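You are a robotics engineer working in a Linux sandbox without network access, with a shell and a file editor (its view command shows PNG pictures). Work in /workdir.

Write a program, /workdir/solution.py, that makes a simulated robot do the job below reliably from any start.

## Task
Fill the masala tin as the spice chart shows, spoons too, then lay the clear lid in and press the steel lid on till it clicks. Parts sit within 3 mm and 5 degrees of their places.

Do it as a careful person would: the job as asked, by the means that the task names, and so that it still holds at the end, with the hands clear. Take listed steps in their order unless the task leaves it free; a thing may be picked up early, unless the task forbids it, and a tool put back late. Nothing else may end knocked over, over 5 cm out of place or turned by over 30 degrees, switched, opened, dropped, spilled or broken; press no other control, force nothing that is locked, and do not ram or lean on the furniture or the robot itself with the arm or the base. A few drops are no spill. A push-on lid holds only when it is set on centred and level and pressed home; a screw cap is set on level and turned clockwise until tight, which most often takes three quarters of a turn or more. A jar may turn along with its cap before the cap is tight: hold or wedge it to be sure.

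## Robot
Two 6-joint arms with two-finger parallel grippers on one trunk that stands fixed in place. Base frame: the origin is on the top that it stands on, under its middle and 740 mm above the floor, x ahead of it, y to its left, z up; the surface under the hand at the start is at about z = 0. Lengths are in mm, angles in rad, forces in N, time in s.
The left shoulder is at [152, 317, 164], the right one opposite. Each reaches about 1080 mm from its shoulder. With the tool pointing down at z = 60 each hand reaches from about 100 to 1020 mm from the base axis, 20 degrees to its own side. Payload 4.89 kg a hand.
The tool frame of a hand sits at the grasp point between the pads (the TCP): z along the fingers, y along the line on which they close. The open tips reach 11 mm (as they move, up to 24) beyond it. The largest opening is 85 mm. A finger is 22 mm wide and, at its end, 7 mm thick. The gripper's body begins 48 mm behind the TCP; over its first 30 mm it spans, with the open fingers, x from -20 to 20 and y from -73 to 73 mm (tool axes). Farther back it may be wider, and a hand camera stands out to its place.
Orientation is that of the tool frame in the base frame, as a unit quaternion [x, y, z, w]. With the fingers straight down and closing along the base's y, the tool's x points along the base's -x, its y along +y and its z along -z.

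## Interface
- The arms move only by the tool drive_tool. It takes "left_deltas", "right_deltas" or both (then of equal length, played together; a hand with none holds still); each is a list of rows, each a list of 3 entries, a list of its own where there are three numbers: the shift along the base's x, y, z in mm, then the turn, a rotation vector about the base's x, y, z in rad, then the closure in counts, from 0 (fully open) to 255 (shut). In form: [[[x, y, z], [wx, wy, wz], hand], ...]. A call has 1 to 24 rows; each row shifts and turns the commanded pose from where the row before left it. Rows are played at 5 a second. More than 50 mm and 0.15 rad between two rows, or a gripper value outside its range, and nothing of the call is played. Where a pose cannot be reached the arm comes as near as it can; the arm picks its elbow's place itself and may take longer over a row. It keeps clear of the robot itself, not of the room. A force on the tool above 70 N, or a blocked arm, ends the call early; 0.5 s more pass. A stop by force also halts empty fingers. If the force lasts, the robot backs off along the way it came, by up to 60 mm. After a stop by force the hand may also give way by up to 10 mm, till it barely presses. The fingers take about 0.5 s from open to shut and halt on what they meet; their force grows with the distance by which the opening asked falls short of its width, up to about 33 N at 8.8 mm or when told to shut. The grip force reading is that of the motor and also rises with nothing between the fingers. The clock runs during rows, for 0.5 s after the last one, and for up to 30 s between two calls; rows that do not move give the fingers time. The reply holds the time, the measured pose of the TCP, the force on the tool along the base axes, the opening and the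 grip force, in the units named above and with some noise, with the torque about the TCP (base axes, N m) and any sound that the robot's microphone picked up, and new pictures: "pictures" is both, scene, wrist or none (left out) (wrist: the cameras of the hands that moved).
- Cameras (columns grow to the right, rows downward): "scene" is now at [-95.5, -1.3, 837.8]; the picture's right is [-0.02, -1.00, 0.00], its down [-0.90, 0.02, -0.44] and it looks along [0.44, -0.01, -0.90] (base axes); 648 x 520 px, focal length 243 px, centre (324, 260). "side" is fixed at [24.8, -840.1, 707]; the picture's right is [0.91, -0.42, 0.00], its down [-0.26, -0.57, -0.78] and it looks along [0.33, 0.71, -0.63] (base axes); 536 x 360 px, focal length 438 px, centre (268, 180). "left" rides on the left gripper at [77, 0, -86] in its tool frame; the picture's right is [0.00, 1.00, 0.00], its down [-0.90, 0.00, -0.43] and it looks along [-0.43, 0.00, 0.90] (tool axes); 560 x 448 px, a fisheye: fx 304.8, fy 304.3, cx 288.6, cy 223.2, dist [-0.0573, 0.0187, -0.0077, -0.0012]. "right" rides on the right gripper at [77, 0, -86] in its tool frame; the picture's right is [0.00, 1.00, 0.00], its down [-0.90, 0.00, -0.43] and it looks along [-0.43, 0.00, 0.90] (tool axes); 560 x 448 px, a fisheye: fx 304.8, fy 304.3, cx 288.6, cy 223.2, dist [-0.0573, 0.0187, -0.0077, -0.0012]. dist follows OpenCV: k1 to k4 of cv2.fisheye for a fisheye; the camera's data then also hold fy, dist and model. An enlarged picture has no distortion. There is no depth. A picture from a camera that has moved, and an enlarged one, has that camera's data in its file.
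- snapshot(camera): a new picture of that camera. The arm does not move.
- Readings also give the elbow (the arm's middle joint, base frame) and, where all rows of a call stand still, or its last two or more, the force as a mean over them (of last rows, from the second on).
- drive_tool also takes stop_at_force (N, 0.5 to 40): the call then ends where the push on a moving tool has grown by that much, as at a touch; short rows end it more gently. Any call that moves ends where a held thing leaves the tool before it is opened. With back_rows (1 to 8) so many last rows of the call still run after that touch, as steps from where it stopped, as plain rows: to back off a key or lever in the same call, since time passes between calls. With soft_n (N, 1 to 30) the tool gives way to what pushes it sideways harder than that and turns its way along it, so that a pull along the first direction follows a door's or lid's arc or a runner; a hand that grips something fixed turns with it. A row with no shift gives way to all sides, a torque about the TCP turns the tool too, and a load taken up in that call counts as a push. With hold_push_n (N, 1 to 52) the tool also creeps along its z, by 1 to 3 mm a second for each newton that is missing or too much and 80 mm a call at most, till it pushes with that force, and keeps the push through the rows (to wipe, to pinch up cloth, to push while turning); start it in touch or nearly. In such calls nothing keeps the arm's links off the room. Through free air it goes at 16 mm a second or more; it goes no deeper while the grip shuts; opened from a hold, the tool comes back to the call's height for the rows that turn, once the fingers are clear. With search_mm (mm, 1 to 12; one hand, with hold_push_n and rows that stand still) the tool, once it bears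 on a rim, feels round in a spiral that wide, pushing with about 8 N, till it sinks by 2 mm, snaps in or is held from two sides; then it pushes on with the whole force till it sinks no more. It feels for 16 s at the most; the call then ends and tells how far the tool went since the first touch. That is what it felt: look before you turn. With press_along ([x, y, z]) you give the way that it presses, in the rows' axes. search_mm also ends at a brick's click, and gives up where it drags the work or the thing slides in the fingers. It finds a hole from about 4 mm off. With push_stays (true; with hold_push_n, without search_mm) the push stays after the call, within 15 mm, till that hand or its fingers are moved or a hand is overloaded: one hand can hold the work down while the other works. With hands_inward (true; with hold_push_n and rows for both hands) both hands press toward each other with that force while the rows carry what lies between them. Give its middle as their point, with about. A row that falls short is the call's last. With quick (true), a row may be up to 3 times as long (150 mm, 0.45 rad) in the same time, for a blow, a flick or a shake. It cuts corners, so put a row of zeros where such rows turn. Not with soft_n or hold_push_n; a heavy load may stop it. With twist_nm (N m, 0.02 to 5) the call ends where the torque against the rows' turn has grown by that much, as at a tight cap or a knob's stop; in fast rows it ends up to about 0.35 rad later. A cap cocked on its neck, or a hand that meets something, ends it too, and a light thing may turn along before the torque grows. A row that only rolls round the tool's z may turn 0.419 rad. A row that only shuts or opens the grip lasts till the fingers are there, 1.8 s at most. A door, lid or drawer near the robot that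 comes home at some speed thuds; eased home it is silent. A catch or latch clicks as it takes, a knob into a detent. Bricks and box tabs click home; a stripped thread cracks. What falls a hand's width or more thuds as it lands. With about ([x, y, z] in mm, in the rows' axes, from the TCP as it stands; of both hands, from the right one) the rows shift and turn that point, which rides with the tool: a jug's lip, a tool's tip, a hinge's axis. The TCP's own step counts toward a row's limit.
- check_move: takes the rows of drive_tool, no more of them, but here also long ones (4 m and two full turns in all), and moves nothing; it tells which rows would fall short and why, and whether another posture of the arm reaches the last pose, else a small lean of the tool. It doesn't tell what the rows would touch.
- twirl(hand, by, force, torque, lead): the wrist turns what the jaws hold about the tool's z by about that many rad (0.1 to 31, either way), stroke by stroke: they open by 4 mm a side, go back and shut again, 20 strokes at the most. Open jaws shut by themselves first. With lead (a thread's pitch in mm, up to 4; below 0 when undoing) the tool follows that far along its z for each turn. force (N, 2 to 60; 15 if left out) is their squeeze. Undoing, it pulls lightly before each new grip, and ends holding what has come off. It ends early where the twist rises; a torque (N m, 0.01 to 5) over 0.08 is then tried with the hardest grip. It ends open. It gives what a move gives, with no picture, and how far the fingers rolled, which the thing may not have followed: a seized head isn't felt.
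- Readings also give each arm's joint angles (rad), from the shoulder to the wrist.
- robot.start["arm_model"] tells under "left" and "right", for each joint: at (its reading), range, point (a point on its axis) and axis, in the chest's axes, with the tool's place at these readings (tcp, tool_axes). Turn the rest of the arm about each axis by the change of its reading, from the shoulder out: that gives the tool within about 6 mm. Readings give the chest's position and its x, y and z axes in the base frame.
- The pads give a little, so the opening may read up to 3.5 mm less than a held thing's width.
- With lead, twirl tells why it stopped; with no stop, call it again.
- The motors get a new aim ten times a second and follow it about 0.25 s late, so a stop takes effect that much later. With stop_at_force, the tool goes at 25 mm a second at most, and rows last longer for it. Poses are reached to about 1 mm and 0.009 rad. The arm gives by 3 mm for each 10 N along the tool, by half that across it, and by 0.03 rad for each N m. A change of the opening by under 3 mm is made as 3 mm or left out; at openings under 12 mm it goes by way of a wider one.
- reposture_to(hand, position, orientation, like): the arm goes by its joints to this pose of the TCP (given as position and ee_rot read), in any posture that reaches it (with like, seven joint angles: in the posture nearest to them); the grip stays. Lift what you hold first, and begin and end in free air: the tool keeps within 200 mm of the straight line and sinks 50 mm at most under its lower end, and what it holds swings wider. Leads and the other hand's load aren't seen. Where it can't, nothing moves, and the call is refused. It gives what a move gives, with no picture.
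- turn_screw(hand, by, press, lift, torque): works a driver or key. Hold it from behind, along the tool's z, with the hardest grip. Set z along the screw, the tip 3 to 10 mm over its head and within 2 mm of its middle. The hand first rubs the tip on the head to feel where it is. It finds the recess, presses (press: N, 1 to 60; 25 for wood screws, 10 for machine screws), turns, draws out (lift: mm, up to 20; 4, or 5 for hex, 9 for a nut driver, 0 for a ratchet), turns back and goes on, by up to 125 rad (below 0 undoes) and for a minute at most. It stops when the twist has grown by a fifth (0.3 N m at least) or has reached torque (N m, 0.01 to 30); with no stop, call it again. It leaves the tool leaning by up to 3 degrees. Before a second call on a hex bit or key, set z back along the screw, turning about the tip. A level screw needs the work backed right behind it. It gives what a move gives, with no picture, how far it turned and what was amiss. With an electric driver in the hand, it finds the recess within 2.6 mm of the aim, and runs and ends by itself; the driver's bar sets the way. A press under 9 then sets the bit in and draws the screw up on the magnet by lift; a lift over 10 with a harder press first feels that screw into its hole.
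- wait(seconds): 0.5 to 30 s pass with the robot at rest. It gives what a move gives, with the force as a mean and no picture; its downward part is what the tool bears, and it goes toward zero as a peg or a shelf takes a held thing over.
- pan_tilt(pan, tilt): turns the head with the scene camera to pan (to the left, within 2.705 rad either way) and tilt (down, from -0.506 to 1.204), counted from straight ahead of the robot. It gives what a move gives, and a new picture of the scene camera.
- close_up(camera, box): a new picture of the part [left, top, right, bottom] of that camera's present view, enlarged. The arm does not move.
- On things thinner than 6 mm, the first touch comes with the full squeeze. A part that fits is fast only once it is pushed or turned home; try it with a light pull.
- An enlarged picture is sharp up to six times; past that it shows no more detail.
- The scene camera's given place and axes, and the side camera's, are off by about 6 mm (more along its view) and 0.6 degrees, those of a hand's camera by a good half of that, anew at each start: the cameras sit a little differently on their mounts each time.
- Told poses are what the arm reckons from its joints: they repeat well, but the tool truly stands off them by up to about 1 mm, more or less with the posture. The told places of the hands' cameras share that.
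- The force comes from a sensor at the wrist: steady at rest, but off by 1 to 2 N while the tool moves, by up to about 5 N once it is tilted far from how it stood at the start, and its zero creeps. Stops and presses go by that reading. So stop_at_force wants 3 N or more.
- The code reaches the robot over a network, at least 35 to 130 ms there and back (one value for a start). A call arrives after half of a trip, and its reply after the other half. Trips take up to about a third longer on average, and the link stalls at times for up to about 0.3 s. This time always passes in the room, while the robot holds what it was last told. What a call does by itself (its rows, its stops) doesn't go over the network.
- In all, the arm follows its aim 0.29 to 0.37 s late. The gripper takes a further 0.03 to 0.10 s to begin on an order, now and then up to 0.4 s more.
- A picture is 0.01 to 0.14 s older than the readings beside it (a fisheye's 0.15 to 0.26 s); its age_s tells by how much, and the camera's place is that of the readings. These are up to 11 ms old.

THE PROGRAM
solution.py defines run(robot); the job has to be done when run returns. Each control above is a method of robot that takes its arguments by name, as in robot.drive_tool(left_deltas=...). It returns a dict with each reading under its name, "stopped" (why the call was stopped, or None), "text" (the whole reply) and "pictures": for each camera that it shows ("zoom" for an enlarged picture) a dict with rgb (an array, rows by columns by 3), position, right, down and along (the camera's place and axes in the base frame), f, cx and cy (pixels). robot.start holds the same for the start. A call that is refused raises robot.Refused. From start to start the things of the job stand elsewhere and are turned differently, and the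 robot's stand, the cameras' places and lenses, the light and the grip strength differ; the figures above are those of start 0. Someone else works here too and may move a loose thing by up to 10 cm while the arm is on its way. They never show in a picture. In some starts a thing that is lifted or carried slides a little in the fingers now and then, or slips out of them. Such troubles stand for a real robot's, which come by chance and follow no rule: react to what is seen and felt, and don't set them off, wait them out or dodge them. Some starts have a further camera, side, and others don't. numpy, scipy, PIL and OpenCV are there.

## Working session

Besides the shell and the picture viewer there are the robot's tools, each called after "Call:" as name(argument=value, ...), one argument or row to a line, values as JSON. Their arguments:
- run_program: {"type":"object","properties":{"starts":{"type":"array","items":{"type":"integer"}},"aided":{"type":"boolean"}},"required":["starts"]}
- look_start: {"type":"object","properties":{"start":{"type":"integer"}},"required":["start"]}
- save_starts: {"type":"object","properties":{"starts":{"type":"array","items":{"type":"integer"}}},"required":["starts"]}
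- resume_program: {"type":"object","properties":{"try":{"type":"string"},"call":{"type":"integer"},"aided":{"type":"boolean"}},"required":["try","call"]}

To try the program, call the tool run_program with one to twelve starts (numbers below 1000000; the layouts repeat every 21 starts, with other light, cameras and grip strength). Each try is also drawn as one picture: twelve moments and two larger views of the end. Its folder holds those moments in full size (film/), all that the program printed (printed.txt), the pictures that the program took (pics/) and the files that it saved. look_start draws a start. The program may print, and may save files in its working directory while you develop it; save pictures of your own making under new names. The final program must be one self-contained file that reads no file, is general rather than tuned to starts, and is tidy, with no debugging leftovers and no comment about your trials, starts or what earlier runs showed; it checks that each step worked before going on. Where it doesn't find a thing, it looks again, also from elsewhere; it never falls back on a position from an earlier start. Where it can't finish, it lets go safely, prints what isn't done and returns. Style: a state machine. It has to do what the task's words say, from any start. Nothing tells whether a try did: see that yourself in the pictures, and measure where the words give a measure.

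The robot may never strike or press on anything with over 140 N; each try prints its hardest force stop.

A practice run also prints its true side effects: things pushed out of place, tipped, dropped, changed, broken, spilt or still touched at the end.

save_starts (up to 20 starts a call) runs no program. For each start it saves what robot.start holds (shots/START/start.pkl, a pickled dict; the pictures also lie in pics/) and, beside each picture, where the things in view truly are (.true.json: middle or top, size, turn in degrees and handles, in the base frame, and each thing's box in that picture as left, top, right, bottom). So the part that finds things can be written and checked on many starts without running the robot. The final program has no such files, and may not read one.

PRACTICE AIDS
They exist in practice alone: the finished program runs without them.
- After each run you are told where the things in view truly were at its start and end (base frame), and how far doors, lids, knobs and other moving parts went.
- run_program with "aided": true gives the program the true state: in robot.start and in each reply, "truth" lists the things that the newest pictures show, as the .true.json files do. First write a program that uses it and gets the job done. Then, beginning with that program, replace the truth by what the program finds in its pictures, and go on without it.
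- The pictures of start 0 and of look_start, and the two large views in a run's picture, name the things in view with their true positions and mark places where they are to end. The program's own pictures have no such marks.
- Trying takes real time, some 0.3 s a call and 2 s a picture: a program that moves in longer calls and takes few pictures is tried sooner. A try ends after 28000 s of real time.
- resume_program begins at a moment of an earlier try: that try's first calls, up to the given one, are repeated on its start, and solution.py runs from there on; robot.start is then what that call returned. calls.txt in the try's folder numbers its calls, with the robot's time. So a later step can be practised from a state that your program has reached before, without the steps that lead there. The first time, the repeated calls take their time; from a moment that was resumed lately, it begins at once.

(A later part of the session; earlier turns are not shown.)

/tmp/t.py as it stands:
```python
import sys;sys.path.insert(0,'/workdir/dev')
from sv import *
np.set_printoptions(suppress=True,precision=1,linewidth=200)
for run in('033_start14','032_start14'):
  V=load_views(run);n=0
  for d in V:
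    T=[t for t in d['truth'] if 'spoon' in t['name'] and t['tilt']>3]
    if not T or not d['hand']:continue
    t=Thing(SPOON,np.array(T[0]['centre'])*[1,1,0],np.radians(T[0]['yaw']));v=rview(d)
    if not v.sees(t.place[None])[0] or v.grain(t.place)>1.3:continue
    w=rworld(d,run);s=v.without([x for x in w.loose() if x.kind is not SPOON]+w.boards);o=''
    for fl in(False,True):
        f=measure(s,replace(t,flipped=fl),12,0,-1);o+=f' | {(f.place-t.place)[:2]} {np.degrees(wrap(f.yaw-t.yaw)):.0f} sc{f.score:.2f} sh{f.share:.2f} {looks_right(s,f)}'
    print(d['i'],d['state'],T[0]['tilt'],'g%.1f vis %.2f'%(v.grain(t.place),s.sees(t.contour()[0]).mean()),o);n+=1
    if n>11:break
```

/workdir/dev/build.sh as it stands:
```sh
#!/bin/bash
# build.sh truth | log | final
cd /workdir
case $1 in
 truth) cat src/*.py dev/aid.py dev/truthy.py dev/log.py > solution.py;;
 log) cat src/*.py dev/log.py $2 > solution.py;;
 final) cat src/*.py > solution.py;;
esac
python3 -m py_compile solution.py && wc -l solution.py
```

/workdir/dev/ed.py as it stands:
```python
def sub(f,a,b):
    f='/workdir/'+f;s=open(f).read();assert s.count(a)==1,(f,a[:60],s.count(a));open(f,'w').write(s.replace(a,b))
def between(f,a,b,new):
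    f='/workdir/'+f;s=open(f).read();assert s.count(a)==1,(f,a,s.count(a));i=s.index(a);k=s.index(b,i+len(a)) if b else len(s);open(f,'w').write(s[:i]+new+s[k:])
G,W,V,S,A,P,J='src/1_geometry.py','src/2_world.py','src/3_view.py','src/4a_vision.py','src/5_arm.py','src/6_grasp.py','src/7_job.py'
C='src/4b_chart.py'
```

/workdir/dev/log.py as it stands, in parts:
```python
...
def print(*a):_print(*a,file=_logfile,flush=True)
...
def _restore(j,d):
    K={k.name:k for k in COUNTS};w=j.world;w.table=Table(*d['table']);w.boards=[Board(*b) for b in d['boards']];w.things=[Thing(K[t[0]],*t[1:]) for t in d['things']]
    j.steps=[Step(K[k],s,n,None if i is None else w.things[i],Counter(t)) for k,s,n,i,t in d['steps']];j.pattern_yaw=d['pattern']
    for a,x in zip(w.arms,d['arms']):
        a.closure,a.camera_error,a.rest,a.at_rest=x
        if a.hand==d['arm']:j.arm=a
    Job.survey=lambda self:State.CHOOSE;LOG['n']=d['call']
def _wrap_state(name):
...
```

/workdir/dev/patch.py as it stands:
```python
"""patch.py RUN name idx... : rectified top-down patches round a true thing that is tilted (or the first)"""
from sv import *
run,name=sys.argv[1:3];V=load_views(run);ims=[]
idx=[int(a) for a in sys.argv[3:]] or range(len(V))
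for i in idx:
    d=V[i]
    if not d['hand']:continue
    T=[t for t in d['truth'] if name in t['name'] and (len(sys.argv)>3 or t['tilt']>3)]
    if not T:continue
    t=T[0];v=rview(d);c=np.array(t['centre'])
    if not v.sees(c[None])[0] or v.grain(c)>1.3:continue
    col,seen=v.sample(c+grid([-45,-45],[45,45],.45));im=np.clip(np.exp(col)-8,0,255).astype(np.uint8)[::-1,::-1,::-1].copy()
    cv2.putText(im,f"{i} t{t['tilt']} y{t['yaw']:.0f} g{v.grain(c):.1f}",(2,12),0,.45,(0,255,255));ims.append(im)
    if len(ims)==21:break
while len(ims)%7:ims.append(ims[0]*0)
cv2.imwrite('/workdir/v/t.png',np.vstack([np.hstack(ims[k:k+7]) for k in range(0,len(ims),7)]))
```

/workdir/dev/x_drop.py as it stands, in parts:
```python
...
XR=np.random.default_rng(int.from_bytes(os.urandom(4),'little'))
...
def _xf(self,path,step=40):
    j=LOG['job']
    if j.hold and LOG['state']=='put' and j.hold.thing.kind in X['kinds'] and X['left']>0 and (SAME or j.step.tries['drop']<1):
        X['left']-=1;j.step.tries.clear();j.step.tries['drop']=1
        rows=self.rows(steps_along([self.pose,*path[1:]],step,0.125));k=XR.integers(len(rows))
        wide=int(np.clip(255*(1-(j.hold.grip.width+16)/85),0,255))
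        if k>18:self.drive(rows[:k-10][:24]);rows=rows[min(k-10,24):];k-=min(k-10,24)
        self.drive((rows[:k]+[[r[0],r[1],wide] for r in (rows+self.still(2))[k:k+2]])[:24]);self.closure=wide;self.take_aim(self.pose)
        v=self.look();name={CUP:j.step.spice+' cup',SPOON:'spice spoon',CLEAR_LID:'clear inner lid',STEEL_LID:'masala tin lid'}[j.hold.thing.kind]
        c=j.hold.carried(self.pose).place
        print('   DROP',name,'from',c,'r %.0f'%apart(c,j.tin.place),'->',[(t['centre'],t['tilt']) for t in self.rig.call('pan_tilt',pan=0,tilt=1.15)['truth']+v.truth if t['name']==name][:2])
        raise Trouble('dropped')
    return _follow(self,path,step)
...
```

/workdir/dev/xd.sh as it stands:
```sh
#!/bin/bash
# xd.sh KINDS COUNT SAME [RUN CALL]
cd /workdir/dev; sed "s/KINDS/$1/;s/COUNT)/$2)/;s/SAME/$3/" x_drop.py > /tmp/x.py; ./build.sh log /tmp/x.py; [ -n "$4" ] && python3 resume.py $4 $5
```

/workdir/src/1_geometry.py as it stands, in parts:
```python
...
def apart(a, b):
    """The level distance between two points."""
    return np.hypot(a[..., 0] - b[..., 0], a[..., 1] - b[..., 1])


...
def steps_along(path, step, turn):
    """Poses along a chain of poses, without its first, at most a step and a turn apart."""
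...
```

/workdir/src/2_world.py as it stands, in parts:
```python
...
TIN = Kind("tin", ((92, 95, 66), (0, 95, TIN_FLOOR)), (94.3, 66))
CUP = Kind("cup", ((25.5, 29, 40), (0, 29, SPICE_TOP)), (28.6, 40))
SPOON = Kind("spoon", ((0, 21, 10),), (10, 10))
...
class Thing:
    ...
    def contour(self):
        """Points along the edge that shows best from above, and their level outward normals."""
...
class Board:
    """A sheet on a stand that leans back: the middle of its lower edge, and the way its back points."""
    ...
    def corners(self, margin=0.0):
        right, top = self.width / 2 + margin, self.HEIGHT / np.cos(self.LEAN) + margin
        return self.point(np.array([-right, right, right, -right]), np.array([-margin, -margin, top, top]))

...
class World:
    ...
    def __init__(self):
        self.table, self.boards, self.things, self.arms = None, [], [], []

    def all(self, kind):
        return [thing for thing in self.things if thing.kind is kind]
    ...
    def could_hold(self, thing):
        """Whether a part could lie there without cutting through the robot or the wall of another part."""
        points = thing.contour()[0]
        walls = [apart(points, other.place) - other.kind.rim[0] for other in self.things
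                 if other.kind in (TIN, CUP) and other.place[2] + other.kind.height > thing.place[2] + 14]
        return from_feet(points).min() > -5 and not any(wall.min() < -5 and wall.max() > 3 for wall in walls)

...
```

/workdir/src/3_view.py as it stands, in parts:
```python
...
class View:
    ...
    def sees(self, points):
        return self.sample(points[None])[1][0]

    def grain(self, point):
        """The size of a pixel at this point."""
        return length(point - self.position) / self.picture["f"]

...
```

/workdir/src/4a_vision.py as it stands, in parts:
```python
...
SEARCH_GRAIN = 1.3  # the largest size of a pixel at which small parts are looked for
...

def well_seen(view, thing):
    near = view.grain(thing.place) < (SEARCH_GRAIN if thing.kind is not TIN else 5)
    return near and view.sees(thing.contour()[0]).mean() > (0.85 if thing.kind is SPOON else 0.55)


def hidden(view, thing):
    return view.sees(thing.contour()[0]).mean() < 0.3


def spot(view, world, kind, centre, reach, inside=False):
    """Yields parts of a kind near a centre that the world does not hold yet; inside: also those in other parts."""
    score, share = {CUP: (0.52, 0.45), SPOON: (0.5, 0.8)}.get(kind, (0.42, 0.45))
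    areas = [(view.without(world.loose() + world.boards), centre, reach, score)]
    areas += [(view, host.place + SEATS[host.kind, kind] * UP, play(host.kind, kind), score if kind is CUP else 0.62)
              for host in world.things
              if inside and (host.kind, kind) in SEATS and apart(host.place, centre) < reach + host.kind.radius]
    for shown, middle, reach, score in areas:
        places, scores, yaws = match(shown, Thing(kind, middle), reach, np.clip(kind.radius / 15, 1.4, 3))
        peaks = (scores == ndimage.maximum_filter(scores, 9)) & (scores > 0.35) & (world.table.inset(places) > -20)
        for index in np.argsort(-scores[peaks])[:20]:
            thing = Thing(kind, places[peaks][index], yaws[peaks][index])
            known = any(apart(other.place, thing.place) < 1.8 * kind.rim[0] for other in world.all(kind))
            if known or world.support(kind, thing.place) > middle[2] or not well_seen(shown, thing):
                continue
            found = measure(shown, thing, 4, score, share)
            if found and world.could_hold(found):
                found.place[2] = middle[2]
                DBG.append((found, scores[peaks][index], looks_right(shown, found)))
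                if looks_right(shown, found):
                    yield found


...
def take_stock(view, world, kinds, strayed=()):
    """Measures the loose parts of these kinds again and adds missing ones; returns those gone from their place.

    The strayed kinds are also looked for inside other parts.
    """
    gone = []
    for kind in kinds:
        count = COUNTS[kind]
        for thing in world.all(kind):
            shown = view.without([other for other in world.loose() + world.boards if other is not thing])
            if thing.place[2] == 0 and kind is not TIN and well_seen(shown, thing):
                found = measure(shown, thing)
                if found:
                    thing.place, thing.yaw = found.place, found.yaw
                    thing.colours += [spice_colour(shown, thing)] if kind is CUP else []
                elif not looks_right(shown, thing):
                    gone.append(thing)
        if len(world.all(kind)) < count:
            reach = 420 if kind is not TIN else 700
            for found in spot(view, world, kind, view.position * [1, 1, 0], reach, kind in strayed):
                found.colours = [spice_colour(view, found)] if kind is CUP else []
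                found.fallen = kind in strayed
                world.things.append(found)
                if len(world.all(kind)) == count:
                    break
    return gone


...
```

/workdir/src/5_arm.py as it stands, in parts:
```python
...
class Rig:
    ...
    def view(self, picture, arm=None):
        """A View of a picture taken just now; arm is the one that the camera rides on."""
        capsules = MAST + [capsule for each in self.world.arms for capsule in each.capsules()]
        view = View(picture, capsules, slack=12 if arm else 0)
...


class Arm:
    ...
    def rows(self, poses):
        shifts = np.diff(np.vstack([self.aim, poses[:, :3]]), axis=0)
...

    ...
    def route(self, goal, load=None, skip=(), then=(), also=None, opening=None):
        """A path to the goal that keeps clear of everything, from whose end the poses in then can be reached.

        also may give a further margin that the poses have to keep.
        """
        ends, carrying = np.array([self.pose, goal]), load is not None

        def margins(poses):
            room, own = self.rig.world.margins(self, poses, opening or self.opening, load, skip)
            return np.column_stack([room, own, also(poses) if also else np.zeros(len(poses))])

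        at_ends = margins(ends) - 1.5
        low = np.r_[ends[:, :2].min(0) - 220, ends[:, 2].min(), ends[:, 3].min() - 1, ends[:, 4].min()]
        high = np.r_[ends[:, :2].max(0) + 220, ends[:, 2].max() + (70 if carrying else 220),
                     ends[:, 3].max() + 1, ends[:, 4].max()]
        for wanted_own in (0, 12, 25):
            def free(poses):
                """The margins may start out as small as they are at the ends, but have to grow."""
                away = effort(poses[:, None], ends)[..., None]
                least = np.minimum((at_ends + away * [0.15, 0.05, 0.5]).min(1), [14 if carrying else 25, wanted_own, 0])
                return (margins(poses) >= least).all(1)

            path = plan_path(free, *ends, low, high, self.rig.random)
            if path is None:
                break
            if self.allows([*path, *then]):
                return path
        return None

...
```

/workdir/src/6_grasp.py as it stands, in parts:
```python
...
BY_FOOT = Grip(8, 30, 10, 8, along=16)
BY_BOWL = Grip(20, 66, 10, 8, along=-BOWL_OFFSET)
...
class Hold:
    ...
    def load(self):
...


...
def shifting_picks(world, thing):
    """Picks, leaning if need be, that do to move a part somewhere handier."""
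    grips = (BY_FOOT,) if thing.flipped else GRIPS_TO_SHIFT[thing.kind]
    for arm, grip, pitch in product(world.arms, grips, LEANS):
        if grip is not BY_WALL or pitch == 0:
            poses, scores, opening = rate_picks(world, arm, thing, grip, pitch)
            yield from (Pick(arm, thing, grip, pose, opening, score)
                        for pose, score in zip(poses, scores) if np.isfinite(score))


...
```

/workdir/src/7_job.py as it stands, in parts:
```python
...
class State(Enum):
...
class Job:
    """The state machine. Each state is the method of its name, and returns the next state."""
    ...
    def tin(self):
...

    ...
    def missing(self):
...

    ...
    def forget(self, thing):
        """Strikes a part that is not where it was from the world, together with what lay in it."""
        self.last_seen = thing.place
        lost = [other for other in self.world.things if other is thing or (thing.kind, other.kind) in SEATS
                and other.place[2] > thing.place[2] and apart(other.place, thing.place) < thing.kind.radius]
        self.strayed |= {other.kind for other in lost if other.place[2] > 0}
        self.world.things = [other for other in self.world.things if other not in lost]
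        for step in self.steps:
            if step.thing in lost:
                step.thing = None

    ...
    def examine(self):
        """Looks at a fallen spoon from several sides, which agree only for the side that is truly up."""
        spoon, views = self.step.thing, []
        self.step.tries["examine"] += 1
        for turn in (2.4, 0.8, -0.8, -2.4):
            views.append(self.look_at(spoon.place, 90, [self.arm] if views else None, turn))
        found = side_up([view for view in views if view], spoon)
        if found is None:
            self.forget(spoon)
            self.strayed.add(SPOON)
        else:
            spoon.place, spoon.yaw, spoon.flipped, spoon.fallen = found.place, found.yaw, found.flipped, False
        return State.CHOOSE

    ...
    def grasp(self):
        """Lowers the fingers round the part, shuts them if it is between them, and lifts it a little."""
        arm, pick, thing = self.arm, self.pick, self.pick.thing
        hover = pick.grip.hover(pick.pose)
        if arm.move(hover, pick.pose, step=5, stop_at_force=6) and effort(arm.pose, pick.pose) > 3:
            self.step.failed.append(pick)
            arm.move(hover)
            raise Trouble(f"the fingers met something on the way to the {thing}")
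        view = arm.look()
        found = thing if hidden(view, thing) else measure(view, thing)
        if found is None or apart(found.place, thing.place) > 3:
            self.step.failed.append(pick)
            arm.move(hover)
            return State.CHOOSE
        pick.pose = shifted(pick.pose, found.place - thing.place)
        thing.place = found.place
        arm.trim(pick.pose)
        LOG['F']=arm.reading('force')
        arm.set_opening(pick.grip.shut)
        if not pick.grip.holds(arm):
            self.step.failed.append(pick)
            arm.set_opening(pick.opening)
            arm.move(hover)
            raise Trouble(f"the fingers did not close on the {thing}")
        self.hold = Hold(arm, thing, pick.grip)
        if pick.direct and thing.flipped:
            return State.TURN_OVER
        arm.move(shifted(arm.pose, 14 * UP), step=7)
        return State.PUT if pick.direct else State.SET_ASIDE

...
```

```bash
cd /workdir && cut -c1-220 runs/035_start19/log.txt; cd dev; python3 patch.py 035_start19 spoon
```

```text
[263] t388 cpu0.1 approach chilli spoon left [496.  147.   28.5  72.8   0. ] w8 a0.0 o30 direct True s24
[266] t392 cpu0.3 inspect chilli spoon saltcu:1.3 mustcu:1.0 turmcu:1.0 coricu:0.8 chilcu:1.6 cumicu:0.8 cardcu:1.5
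[269] t397 cpu0.2 approach chilli spoon left [496.9 146.6  28.5  72.6   0. ] w8 a0.0 o30 direct True s22
[273] t402 cpu0.1 grasp chilli spoon w 8.1 dF [0. 0. 0.]
   TEXT ["left joints allow a turn about the tool's z of: [1.92, -4.014]", 'heard: thud']
   DROP spice spoon from [413.1  82.1  89. ] r 97 -> [([365.0, 567.0, 5.0], 0), ([428.0, -14.0, 5.0], 0)]
[277] t410 cpu0.4 put chilli spoon 
put: dropped
   no hold 24.4 0.0
   forget spoon [413.1  81.9  89. ]
[283] t410 cpu0.0 recover chilli spoon 
[283] t413 cpu0.2 inspect chilli spoon saltcu:0.8 mustcu:0.3 turmcu:0.2 coricu:0.9 chilcu:0.9 cumicu:0.4 cardcu:1.0
[287] t415 cpu1.0 search chilli spoon tin[322. 113.] cup[383. 106.] cup[298. 169.] cup[346.  58.] cup[358. 162.] cup[322. 113.] ste[ 170. -188.] cup[286.  64.] cup[262. 120.] cle[223. 535.] spo[366. 568.] spo[427. -14.]
   SIDE [(0.2, False), (3.1, True)] [7, 8, 9, 10] true [([428.0, -14.0, 5.0], 0)]
[290] t432 cpu0.8 examine chilli spoon 
[302] t442 cpu0.2 approach chilli spoon right [420.5  -7.8  28.5 -41.2   0. ] w8 a0.0 o30 direct True s23
   trim [ 0.3 -1.3] -> [ 0.1 -0.1]
[308] t448 cpu0.1 grasp chilli spoon w 8.1 dF [-0.3  0.3 -1.1]
   DROP spice spoon from [382.4 107.5  77.5] r 61 -> [([365.0, 567.0, 5.0], 0), ([396.0, 127.0, 42.0], 42)]
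[313] t454 cpu0.3 put chilli spoon 
put: dropped
   no hold 24.4 0.1
   forget spoon [382.5 107.5  77.4]
[318] t456 cpu0.0 recover chilli spoon 
[319] t459 cpu0.2 inspect chilli spoon saltcu:0.6 mustcu:0.2 turmcu:0.3 coricu:0.6 chilcu:0.8 cumicu:1.2 cardcu:1.4
Not found: spoon
[324] t655 cpu52.9 search chilli spoon tin[322. 113.] cup[383. 107.] cup[298. 170.] cup[346.  58.] cup[359. 163.] cup[322. 113.] ste[ 172. -190.] cup[286.  65.] cup[262. 120.] cle[223. 536.] spo[365. 568.]
Not done: the tin is not filled and closed.
[460] t660 cpu0.0 finish chilli spoon 
```

View /workdir/v/t.png

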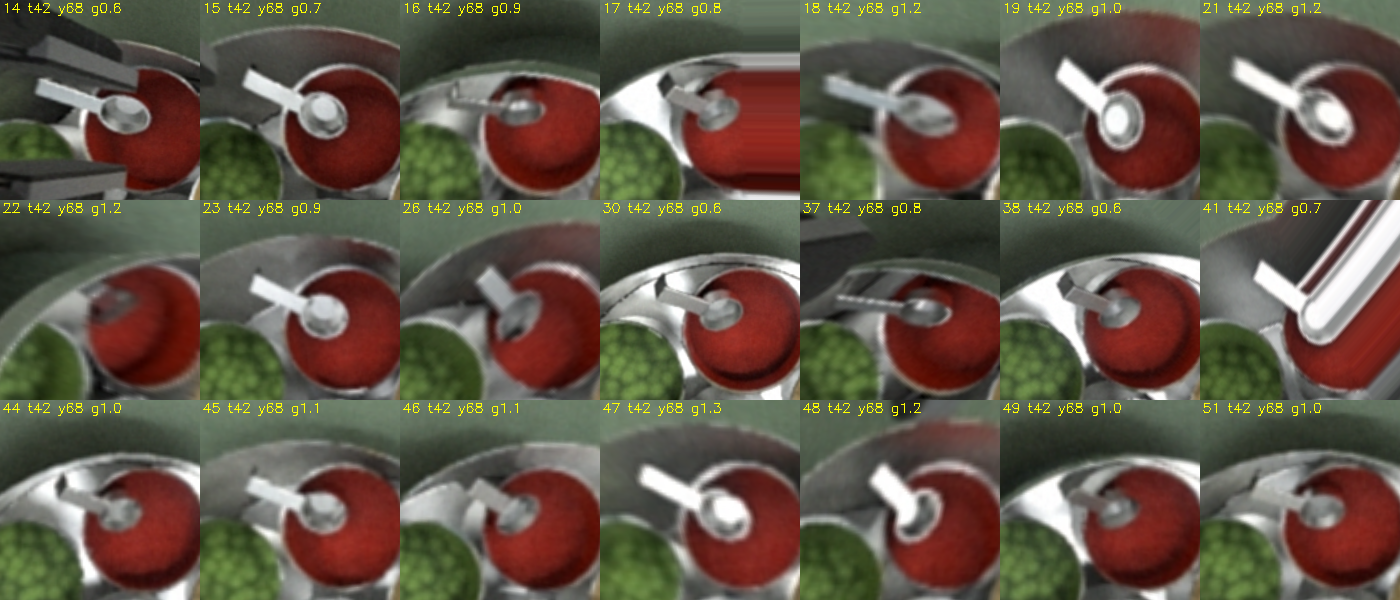

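```bash
cd /workdir/dev && python3 - <<'E'
from ed import *
sub('dev/log.py',"    Job.survey=lambda self:State.CHOOSE;","    j.strayed=set(j.missing())\n    Job.survey=lambda self:State.CHOOSE;")
sub('dev/x_drop.py',"rows=self.rows(steps_along([self.pose,*path[1:]],step,0.125));k=XR.integers(len(rows))","PP=steps_along([self.pose,*path[1:]],step,0.125);rows=self.rows(PP);k=XR.integers(len(rows))\n        if SAME:k=max(0,int((apart(PP,j.tin.place)>125).sum())-2)")
E
./xd.sh "[SPOON]" 4 True 033_start14 308
```

```text
2108 solution.py
```

Call:
resume_program(
  try="033_start14",
  call=308,
  aided=true,
)

```text
start 14: the program ran to its end; ended at 682 s after 172 calls; force stops 0; side effects: none; picture: runs/036_start14/film.png
truly, at the start (base frame, mm): masala tin middle [321.0, 69.0, 33.0], turned -106.0 degrees; salt cup middle [108.0, -9.0, 20.0], turned 21.0 degrees; turmeric cup middle [119.0, 88.0, 20.0], turned 9.0 degrees; mustard cup middle [502.0, 284.0, 20.0], turned 155.0 degrees; coriander cup middle [267.0, 245.0, 20.0], turned -119.0 degrees; chilli cup middle [369.0, 252.0, 20.0], turned -98.0 degrees; cardamom cup middle [469.0, -43.0, 20.0], turned -67.0 degrees; cumin cup middle [484.0, 193.0, 20.0], turned 13.0 degrees; spice spoon middle [502.0, 86.0, 5.0], turned -23.0 degrees; spice spoon middle [539.0, 454.0, 5.0], turned 18.0 degrees; clear inner lid middle [366.0, 488.0, 9.0], turned -77.0 degrees; masala tin lid middle [140.0, -224.0, 18.0], turned -161.0 degrees; spice chart middle [605.0, -174.0, 133.0], turned -101.0 degrees; masala tin leaflet middle [699.0, 258.0, 133.0], turned -107.0 degrees
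truly, at the end (base frame, mm): masala tin middle [321.0, 69.0, 33.0], turned -106.0 degrees; salt cup middle [322.0, 68.0, 24.0], turned 36.0 degrees; turmeric cup middle [262.0, 82.0, 24.0], turned 50.0 degrees; mustard cup middle [278.0, 25.0, 24.0], turned 163.0 degrees; coriander cup middle [338.0, 10.0, 24.0], turned -165.0 degrees; chilli cup middle [381.0, 55.0, 24.0], turned -95.0 degrees; cardamom cup middle [364.0, 111.0, 24.0], turned -69.0 degrees; cumin cup middle [304.0, 127.0, 24.0], turned -63.0 degrees; spice spoon middle [526.0, 0.0, 5.0], turned -10.0 degrees; spice spoon middle [539.0, 454.0, 5.0], turned 18.0 degrees; clear inner lid middle [366.0, 488.0, 9.0], turned -77.0 degrees; masala tin lid middle [140.0, -224.0, 18.0], turned -161.0 degrees
JUDGE salt 1.4 ring [1.4 0.9 1.1 1.5 0.2 2. ] yaw -13.9 spoons [(156.1, 94, 5.0), (430.1, 122, 5.0)] lids [(421.4, 9.0), (344.4, 18.0)] tilts [('spice spoon', 180)]
closed False troubles [] tries salt cup:ap3pu2 cardamom cup:ap1pu1nu1
```

```bash
cd /workdir && cut -c1-200 runs/036_start14/log.txt | grep -v "TEXT\|no hold\|recover\|put: drop\|trim" | head -70
```

```text
Not found: spoon
[308] t678 cpu68.6 search None tin[321.  69.] cup[381.  54.] cup[364. 111.] cup[338.  10.] cup[262.  82.] cup[322.  68.] cup[305. 127.] cup[278.  24.] ste[ 140. -225.] cle[366. 488.] spo[539. 454.]
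Not done: the tin is not filled and closed.
[477] t681 cpu0.0 finish None 
```

```bash
cd /workdir/dev && sed -i "s/for run in('033_start14','032_start14')/for run in sys.argv[1:]/; s/{looks_right(s,f)}'/{looks_right(s,f)} {10*s.colour(f.circle(25,0))} {10*s.colour(f.circle(2,10)+11*heading(f.yaw))}'/; s/for fl in(False,True)/for fl in(False,)/" /tmp/t.py && python3 /tmp/t.py 036_start14; python3 - <<'E'
from sv import *
d=pickle.loads(pickle.load(open('/workdir/runs/036_start14/dumps.pkl','rb'))[0]);print(d['boards'],Board(*d['boards'][0]).corners())
E
```

```text
3 search 180 g1.0 vis 0.91  | [ 0.  -0.6] -3 sc0.54 sh0.63 True [-0.4 -0.3 -0.2] [3.6 2.3 3.8]
4 search 180 g1.3 vis 0.51  | [-0.2  5. ] 6 sc0.58 sh0.87 True [0.4 0.4 0.5] [2.5 1.2 2.4]
19 search 180 g0.9 vis 0.77  | [-1.2  0.6] 3 sc0.59 sh0.68 True [-1.3 -1.3 -1.3] [3.3 1.9 3. ]
34 search 180 g1.2 vis 0.89  | [-1.  -5.2] 4 sc0.51 sh0.82 True [-1.7 -1.7 -1.8] [ 0.2 -0.7  0.4]
39 search 180 g1.2 vis 0.77  | [0.3 1.9] -6 sc0.54 sh0.80 True [-0. -0.  0.] [2.9 1.7 3.2]
[(300.0, array([ 514.09686653, -158.40551233,    0.        ]), np.float64(-0.1271194490192345)), (420.0, array([613.49695925, 284.01328941,   0.        ]), np.float64(-0.3194326190990076))] [[ 533.11347115   -9.61583275    0.        ]
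 [ 495.0802619  -307.19519191    0.        ]
 [ 636.87486579 -325.31776551  268.        ]
 [ 674.90807504  -27.73840636  268.        ]]
```

```bash
cd /workdir/dev && python3 - <<'E'
from ed import *
between(S,"def well_seen(","def hidden(",'''def well_seen(view, thing):
    near = view.grain(thing.place) < (SEARCH_GRAIN if thing.kind is not TIN else 5)
    return near and view.sees(thing.contour()[0]).mean() > (0.85 if thing.kind is SPOON and not thing.fallen else 0.55)


''')
between(S,"def spot(","    areas = [(view.without",'''def spot(view, world, kind, centre, reach, fallen=False):
    """Yields parts of a kind near a centre that the world does not hold yet.

    A fallen part is also looked for inside others, and a fallen spoon on less evidence, as it gets examined.
    """
    score, share = {CUP: (0.52, 0.45), SPOON: (0.45, 0.6) if fallen else (0.5, 0.8)}.get(kind, (0.42, 0.45))
''')
sub(S,"if inside and (host.kind","if fallen and (host.kind")
sub(S,"yaws[peaks][index])\n","yaws[peaks][index], fallen=fallen)\n")
sub(S,"                found.fallen = kind in strayed\n","")
sub(W,"        self.table, self.boards, self.things, self.arms = None, [], [], []\n","        self.table, self.boards, self.things, self.arms = None, [], [], []\n        self.mirages = []  # places where a part was thought to lie, but did not\n")
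sub(W,'''        points = thing.contour()[0]
        walls''','''        if sum(apart(thing.place, place) < 15 for place in self.mirages) > 1:
            return False
        points = thing.contour()[0]
        walls''')
sub(J,'''            self.forget(spoon)
            self.strayed.add(SPOON)
        else:''','''            self.world.mirages.append(spoon.place)
            self.forget(spoon)
        else:''')
sub(J,'''        self.forget(spoon)
        self.strayed.add(SPOON)
''','''        self.forget(spoon)
''')
sub(J,"for other in lost if other.place[2] > 0}","for other in lost if other.place[2] > 0 or other.fallen or other.flipped}")
E
grep -n "locate(" ../src/*.py;./xd.sh "[SPOON]" 4 True 033_start14 308
```

```text
../src/4a_vision.py:179:def locate(view, world, thing, carried=()):
../src/7_job.py:158:        found = locate(view, self.world, landmark, [tin, *contents])
../src/7_job.py:326:            found = thing if hidden(view, thing) else locate(view, self.world, thing)
2112 solution.py
```

Call:
resume_program(
  try="033_start14",
  call=308,
  aided=true,
)

```text
start 14: the program ran to its end; ended at 676 s after 186 calls; force stops 0; side effects: none; picture: runs/037_start14/film.png
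truly, at the start (base frame, mm): masala tin middle [321.0, 69.0, 33.0], turned -106.0 degrees; salt cup middle [108.0, -9.0, 20.0], turned 21.0 degrees; turmeric cup middle [119.0, 88.0, 20.0], turned 9.0 degrees; mustard cup middle [502.0, 284.0, 20.0], turned 155.0 degrees; coriander cup middle [267.0, 245.0, 20.0], turned -119.0 degrees; chilli cup middle [369.0, 252.0, 20.0], turned -98.0 degrees; cardamom cup middle [469.0, -43.0, 20.0], turned -67.0 degrees; cumin cup middle [484.0, 193.0, 20.0], turned 13.0 degrees; spice spoon middle [502.0, 86.0, 5.0], turned -23.0 degrees; spice spoon middle [539.0, 454.0, 5.0], turned 18.0 degrees; clear inner lid middle [366.0, 488.0, 9.0], turned -77.0 degrees; masala tin lid middle [140.0, -224.0, 18.0], turned -161.0 degrees; spice chart middle [605.0, -174.0, 133.0], turned -101.0 degrees; masala tin leaflet middle [699.0, 258.0, 133.0], turned -107.0 degrees
truly, at the end (base frame, mm): masala tin middle [321.0, 69.0, 33.0], turned -106.0 degrees; salt cup middle [322.0, 68.0, 24.0], turned 36.0 degrees; turmeric cup middle [262.0, 82.0, 24.0], turned 50.0 degrees; mustard cup middle [278.0, 25.0, 24.0], turned 163.0 degrees; coriander cup middle [338.0, 10.0, 24.0], turned -165.0 degrees; chilli cup middle [380.0, 55.0, 24.0], turned -95.0 degrees; cardamom cup middle [362.0, 112.0, 24.0], turned -69.0 degrees; cumin cup middle [304.0, 127.0, 24.0], turned -63.0 degrees; spice spoon middle [526.0, 0.0, 5.0], turned -10.0 degrees; spice spoon middle [539.0, 454.0, 5.0], turned 18.0 degrees; clear inner lid middle [366.0, 488.0, 9.0], turned -77.0 degrees; masala tin lid middle [140.0, -224.0, 18.0], turned -161.0 degrees
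JUDGE salt 1.4 ring [0.3 1.  1.3 1.2 0.1 1.1] yaw -13.6 spoons [(156.1, 94, 5.0), (429.8, 122, 5.0)] lids [(421.4, 9.0), (344.4, 18.0)] tilts [('spice spoon', 180)]
closed False troubles ['the spoon is out of reach', 'the spoon is out of reach', 'the spoon is out of reach', 'the spoon is out of reach', 'the spoon is out of reach'] tries salt cup:ap3pu2 chilli cup:ap1pu1nu1 cardamom cup:ap1pu1nu2 chilli spoon:ap8pu1ex8
```

```bash
cd /workdir && cut -c1-200 runs/037_start14/log.txt | grep -v "TEXT\|no hold\|recover\|put: drop\|trim" | head -70
```

```text
[308] t444 cpu5.1 search None tin[321.  69.] cup[381.  54.] cup[364. 111.] cup[338.  10.] cup[262.  82.] cup[322.  68.] cup[305. 127.] cup[278.  24.] ste[ 140. -225.] cle[366. 487.] spo[540. 454.] spo
[320] t458 cpu0.1 nudge_cup chilli cup 
[328] t468 cpu0.5 inspect chilli cup saltcu:1.1 mustcu:0.8 turmcu:0.0 coricu:0.7 chilcu:0.8 cumicu:1.5 cardcu:2.3
[336] t481 cpu0.1 nudge_cup cardamom cup 
[344] t486 cpu0.2 inspect cardamom cup saltcu:1.7 mustcu:1.1 turmcu:0.2 coricu:0.6 chilcu:0.8 cumicu:0.9 cardcu:1.3
   SIDE [(2.9, False), (0.4, True)] [9, 10, 11, 12] true [([526.0, 0.0, 5.0], 180)]
[349] t504 cpu1.0 examine chilli spoon 
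[363] t504 cpu0.4 approach chilli spoon 
approach: the spoon is out of reach
   forget spoon [527.4  -1.2   0. ]
[364] t511 cpu2.5 search chilli spoon tin[321.  68.] cup[380.  55.] cup[361. 112.] cup[338.  10.] cup[262.  83.] cup[322.  69.] cup[304. 127.] cup[278.  25.] ste[ 140. -225.] cle[366. 487.] spo[540. 4
   SIDE [(3.0, False), (0.4, True)] [15, 16, 17, 18] true [([526.0, 0.0, 5.0], 180)]
[370] t530 cpu0.9 examine chilli spoon 
[383] t530 cpu0.4 approach chilli spoon 
approach: the spoon is out of reach
   forget spoon [527.2  -1.1   0. ]
[384] t534 cpu1.2 search chilli spoon tin[321.  68.] cup[380.  55.] cup[361. 112.] cup[338.  10.] cup[262.  83.] cup[322.  69.] cup[304. 127.] cup[278.  25.] ste[ 140. -225.] cle[366. 487.] spo[540. 4
   SIDE [(2.9, False), (0.3, True)] [20, 21, 22, 23] true [([526.0, 0.0, 5.0], 180)]
[387] t552 cpu0.9 examine chilli spoon 
[400] t552 cpu0.4 approach chilli spoon 
approach: the spoon is out of reach
   forget spoon [527.6  -1.2   0. ]
[401] t556 cpu1.0 search chilli spoon tin[321.  68.] cup[380.  55.] cup[361. 112.] cup[338.  10.] cup[262.  83.] cup[322.  69.] cup[304. 127.] cup[278.  25.] ste[ 140. -225.] cle[366. 487.] spo[540. 4
   SIDE [(4.4, False), (0.3, True)] [25, 26, 27, 28] true [([526.0, 0.0, 5.0], 180)]
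[404] t574 cpu0.9 examine chilli spoon 
[417] t574 cpu0.4 approach chilli spoon 
approach: the spoon is out of reach
   forget spoon [527.9  -1.    0. ]
[418] t578 cpu1.1 search chilli spoon tin[321.  68.] cup[380.  55.] cup[361. 112.] cup[338.  10.] cup[262.  83.] cup[322.  69.] cup[304. 127.] cup[278.  25.] ste[ 140. -225.] cle[366. 487.] spo[540. 4
   SIDE [(3.2, False), (0.7, True)] [30, 31, 32, 33] true [([526.0, 0.0, 5.0], 180)]
[421] t596 cpu0.9 examine chilli spoon 
[434] t596 cpu0.4 approach chilli spoon 
approach: the spoon is out of reach
   forget spoon [527.3  -0.1   0. ]
[435] t600 cpu1.1 search chilli spoon tin[321.  68.] cup[380.  55.] cup[361. 112.] cup[338.  10.] cup[262.  83.] cup[322.  69.] cup[304. 127.] cup[278.  25.] ste[ 140. -225.] cle[366. 487.] spo[540. 4
   SIDE [(2.9, False), (0.4, True)] [35, 36, 37, 38] true [([526.0, 0.0, 5.0], 180)]
[438] t618 cpu0.9 examine chilli spoon 
[451] t618 cpu0.4 approach chilli spoon 
approach: the spoon is out of reach
   forget spoon [527.2  -1.1   0. ]
[452] t625 cpu2.4 search chilli spoon tin[321.  68.] cup[380.  55.] cup[361. 112.] cup[338.  10.] cup[262.  83.] cup[322.  69.] cup[304. 127.] cup[278.  25.] ste[ 140. -225.] cle[366. 487.] spo[540. 4
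   SIDE [(3.1, False), (0.5, True)] [41, 42, 43, 44] true [([526.0, 0.0, 5.0], 180)]
[458] t643 cpu0.9 examine chilli spoon 
[471] t643 cpu0.4 approach chilli spoon 
approach: the spoon is out of reach
   forget spoon [527.2  -0.8   0. ]
[472] t650 cpu2.5 search chilli spoon tin[321.  68.] cup[380.  55.] cup[361. 112.] cup[338.  10.] cup[262.  83.] cup[322.  69.] cup[304. 127.] cup[278.  25.] ste[ 140. -225.] cle[366. 487.] spo[540. 4
   SIDE [(2.8, False), (0.5, True)] [47, 48, 49, 50] true [([526.0, 0.0, 5.0], 180)]
[478] t669 cpu0.9 examine chilli spoon 
Not done: place the chilli spoon, place the turmeric spoon, place the clear lid, place the steel lid, press the steel lid on
[491] t674 cpu0.1 finish chilli spoon 
```

```bash
cd /workdir/dev && python3 - <<'E'
from ed import *
sub(P,"grips = (BY_FOOT,) if","grips = (BY_FOOT, BY_BOWL) if")
E
./xd.sh "[SPOON]" 4 True 033_start14 308
```

```text
2112 solution.py
```

Call:
resume_program(
  try="033_start14",
  call=308,
  aided=true,
)

```text
start 14: the program ran to its end; ended at 1152 s after 536 calls; force stops 0; side effects: none; picture: runs/038_start14/film.png
truly, at the start (base frame, mm): masala tin middle [321.0, 69.0, 33.0], turned -106.0 degrees; salt cup middle [108.0, -9.0, 20.0], turned 21.0 degrees; turmeric cup middle [119.0, 88.0, 20.0], turned 9.0 degrees; mustard cup middle [502.0, 284.0, 20.0], turned 155.0 degrees; coriander cup middle [267.0, 245.0, 20.0], turned -119.0 degrees; chilli cup middle [369.0, 252.0, 20.0], turned -98.0 degrees; cardamom cup middle [469.0, -43.0, 20.0], turned -67.0 degrees; cumin cup middle [484.0, 193.0, 20.0], turned 13.0 degrees; spice spoon middle [502.0, 86.0, 5.0], turned -23.0 degrees; spice spoon middle [539.0, 454.0, 5.0], turned 18.0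 degrees; clear inner lid middle [366.0, 488.0, 9.0], turned -77.0 degrees; masala tin lid middle [140.0, -224.0, 18.0], turned -161.0 degrees; spice chart middle [605.0, -174.0, 133.0], turned -101.0 degrees; masala tin leaflet middle [699.0, 258.0, 133.0], turned -107.0 degrees
truly, at the end (base frame, mm): masala tin middle [321.0, 70.0, 33.0], turned -106.0 degrees; salt cup middle [322.0, 70.0, 24.0], turned 36.0 degrees; turmeric cup middle [262.0, 84.0, 24.0], turned 50.0 degrees; mustard cup middle [279.0, 26.0, 24.0], turned 163.0 degrees; coriander cup middle [339.0, 12.0, 24.0], turned -165.0 degrees; chilli cup middle [380.0, 56.0, 24.0], turned -95.0 degrees; cardamom cup middle [362.0, 113.0, 24.0], turned -68.0 degrees; cumin cup middle [303.0, 128.0, 24.0], turned -63.0 degrees; spice spoon middle [380.0, 57.0, 33.0], turned -102.0 degrees; spice spoon middle [262.0, 84.0, 33.0], turned -103.0 degrees; clear inner lid middle [322.0, 70.0, 53.0], turned 168.0 degrees; masala tin lid middle [321.0, 70.0, 72.0], turned -131.0 degrees
JUDGE salt 1.0 ring [0.2 0.6 0.5 0.2 0.6 1.2] yaw -13.3 spoons [(0.9, 1, 33.0), (0.2, 0, 33.0)] lids [(1.0, 53.0), (0.0, 72.0)] tilts []
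closed True troubles ['dropped', 'dropped', 'dropped', 'dropped', 'stopped in row 16 (left hand): the held thing left the tool; the comma'] tries salt cup:ap3pu2 chilli cup:ap1pu1nu1 cumin cup:ap1pu1nu1 cardamom cup:ap1pu1nu2 chilli spoon:dr1ex1ap1pu1nu1 steel lid:ap4pu2pr1
```

```bash
cd /workdir && cat > dev/lg.sh <<'E'
#!/bin/bash
grep -v "TEXT\|no hold\|recover\|put: drop\|trim\|lower short -\|lower short [01]\." /workdir/runs/$1/log.txt | sed 's/\(search [a-zA-Z ]*\) tin\[.*\(...\[[^[]*\]\)$/\1 .. \2/; s/ cpu[0-9.]*//' | cut -c1-170
E
chmod +x dev/lg.sh; dev/lg.sh 038_start14 | head -60
```

```text
[308] t444 search None .. spo[522.  -0.]
[320] t459 nudge_cup chilli cup 
[328] t469 inspect chilli cup saltcu:1.1 mustcu:0.8 turmcu:0.3 coricu:0.8 chilcu:1.1 cumicu:1.7 cardcu:2.2
[336] t480 nudge_cup cumin cup 
[344] t488 inspect cumin cup saltcu:1.3 mustcu:0.3 turmcu:0.4 coricu:1.1 chilcu:1.4 cumicu:0.5 cardcu:2.7
[352] t503 nudge_cup cardamom cup 
[362] t507 inspect cardamom cup saltcu:1.1 mustcu:1.0 turmcu:0.1 coricu:0.9 chilcu:0.9 cumicu:0.6 cardcu:0.7
   SIDE [(3.2, False), (0.6, True)] [12, 13, 14, 15] true [([526.0, 0.0, 5.0], 180)]
[367] t523 examine chilli spoon 
   locate spoon [525.4  -0.3   0. ] -> [528.7  -1.3   0. ] view 16
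[379] t535 approach chilli spoon left [517.5   0.1  26.  -36.    0. ] w20 a0.0 o66 direct False s10
[386] t540 grasp chilli spoon w 20.0 dF [-0.5  0.1 -0.1]
[390] t549 set_aside chilli spoon 
[395] t562 approach chilli spoon right [ 364.  -115.8   27.7  165.6  -38. ] w8 a0.0 o30 direct True s39
[402] t566 grasp chilli spoon w 29.6 dF [-0.1 -1.7  0. ]
[405] t580 approach chilli spoon left [ 353.8 -113.7   26.   -15.1    0. ] w8 a0.0 o30 direct False s27
[412] t586 grasp chilli spoon w 8.0 dF [ 0.2  0.1 -0.4]
[416] t591 set_aside chilli spoon 
   locate spoon [ 300.3 -109.6    0. ] -> [ 297.2 -109.9    0. ] view 23
[421] t600 approach chilli spoon right [ 321.6 -118.1   26.2  -18.7   48. ] w8 a0.0 o30 direct True s42
[427] t606 grasp chilli spoon w 8.0 dF [0.  0.2 0.5]
   forget spoon [219.8 -84.    0. ]
[431] t614 turn_over chilli spoon 
[434] t618 search chilli spoon .. spo[242. -92.]
   SIDE [(0.7, False), (3.9, True)] [26, 27, 28, 29] true [([241.0, -91.0, 5.0], 0)]
[438] t634 examine chilli spoon 
[450] t644 approach chilli spoon right [232.3 -88.1  28.5 -19.6   0. ] w8 a0.0 o30 direct True s27
[455] t649 grasp chilli spoon w 8.0 dF [ 0.6 -0.1 -1. ]
   DROP spice spoon from [411.8 -30.9  90. ] r 135 -> [([380.0, -65.0, 5.0], 180), ([539.0, 454.0, 5.0], 0)]
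[459] t653 put chilli spoon 
   forget spoon [411.7 -31.2  90.2]
[464] t656 inspect chilli spoon saltcu:0.6 mustcu:1.1 turmcu:1.0 coricu:0.7 chilcu:0.7 cumicu:1.1 cardcu:0.9
[468] t659 search chilli spoon .. spo[380. -68.]
   SIDE [(4.4, False), (1.0, True)] [36, 37, 38, 39] true [([380.0, -65.0, 5.0], 180)]
[471] t677 examine chilli spoon 
[483] t687 approach chilli spoon right [401.2 -64.7  28.4   3.3  27. ] w8 a0.0 o30 direct False s22
[488] t691 grasp chilli spoon w 29.6 dF [ 1.5 -1.6 -1.1]
[491] t703 approach chilli spoon left [403.8 -64.1  28.4   1.6  27. ] w8 a0.0 o30 direct False s21
[499] t709 grasp chilli spoon w 8.0 dF [-0.5  0.4 -0.9]
[504] t715 set_aside chilli spoon 
   locate spoon [ 320.3 -110.2    0. ] -> [ 316.  -111.4    0. ] view 45
[509] t726 approach chilli spoon right [ 340.7 -111.4   26.2   -0.1   48. ] w8 a0.0 o30 direct True s17
[517] t733 grasp chilli spoon w 8.0 dF [0.3 0.2 0.5]
   forget spoon [ 234.4 -111.6    0. ]
[522] t741 turn_over chilli spoon 
[525] t745 search chilli spoon .. spo[ 259. -117.]
   SIDE [(0.6, False), (3.4, True)] [49, 50, 51, 52] true [([258.0, -116.0, 5.0], 0)]
[529] t762 examine chilli spoon 
[541] t770 approach chilli spoon right [ 249.2 -118.2   28.5   12.5    0. ] w8 a0.0 o30 direct True s29
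[546] t775 grasp chilli spoon w 8.0 dF [ 0.1  0.  -0.6]
   DROP spice spoon from [439.9  -6.  105.4] r 140 -> [([394.0, -48.0, 5.0], 0), ([539.0, 454.0, 5.0], 0)]
[550] t780 put chilli spoon 
   forget spoon [440.   -6.3 105.5]
[555] t784 inspect chilli spoon saltcu:0.5 mustcu:1.4 turmcu:0.7 coricu:0.7 chilcu:0.6 cumicu:1.5 cardcu:0.8
[559] t786 search chilli spoon .. spo[394. -49.]
   SIDE [(0.6, False), (3.2, True)] [59, 60, 61, 62] true [([394.0, -48.0, 5.0], 0)]
[562] t803 examine chilli spoon 
[574] t806 approach chilli spoon right [402.9 -52.9  28.5 145.3   0. ] w8 a0.0 o30 direct True s25
[578] t812 grasp chilli spoon w 8.0 dF [ 0.  -0.1 -0.5]
   DROP spice spoon from [416.1 -29.5 139.1] r 136 -> [([367.0, -60.0, 5.0], 0), ([539.0, 454.0, 5.0], 0)]
```

```bash
cd /workdir/dev && python3 - <<'E'
from ed import *
sub(A,'''        high = np.r_[ends[:, :2].max(0) + 220, ends[:, 2].max() + (70 if carrying else 220),
                     ends[:, 3].max() + 1, ends[:, 4].max()]
''','''        ceiling = max(*ends[:, 2], TIN.height + 16 + load[:, 2].max()) if carrying else ends[:, 2].max() + 220
        high = np.r_[ends[:, :2].max(0) + 220, ceiling, ends[:, 3].max() + 1, ends[:, 4].max()]
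''')
sub(J,"        if found is None or apart(found.place, thing.place) > 3:","        if found is None or apart(found.place, thing.place) > (6 if thing.flipped else 3):")
E
./lg.sh 038_start14 | tail -16; ./xd.sh "[CUP,CLEAR_LID,STEEL_LID,SPOON]" 11 False
```

```text
[780] t1080 set_aside steel lid 
[785] t1080 approach steel lid right [ 200.1 -190.5   42.3   30.     0. ] w29 a0.0 o64 direct True s47
[786] t1085 inspect steel lid saltcu:1.4 mustcu:1.2 turmcu:0.5 coricu:0.8 chilcu:0.9 cumicu:1.1 cardcu:0.7 chilsp:0.7/0.3deg turmsp:0.6/-0.0deg cl:0.5
[791] t1090 approach steel lid right [ 200.4 -191.3   42.3   30.     0. ] w29 a0.0 o64 direct True s47
[795] t1097 grasp steel lid w 29.6 dF [-0.3 -0.2 -1.8]
   hold False [ 0.9 -4.3  0. ] w 29.2
[800] t1104 put steel lid 
   lower short 12.2 above [-0.9 -0.4] xy err [ 0.1 -0.3] F [ 1.1 -0.6 -1.9]
[807] t1112 set_aside steel lid 
[812] t1115 approach steel lid right [ 197.6 -189.3   42.3   30.     0. ] w29 a0.0 o64 direct True s47
[816] t1120 grasp steel lid w 29.6 dF [ 0.1  0.4 -2.5]
[820] t1133 put steel lid 
[831] t1136 inspect steel lid saltcu:1.4 mustcu:1.2 turmcu:0.5 coricu:0.8 chilcu:0.9 cumicu:1.1 cardcu:0.7 chilsp:0.7/0.3deg turmsp:0.6/-0.0deg cl:0.5 st:0.0
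[835] t1147 press steel lid 
The tin is filled and closed.
[841] t1151 finish steel lid 
2112 solution.py
```

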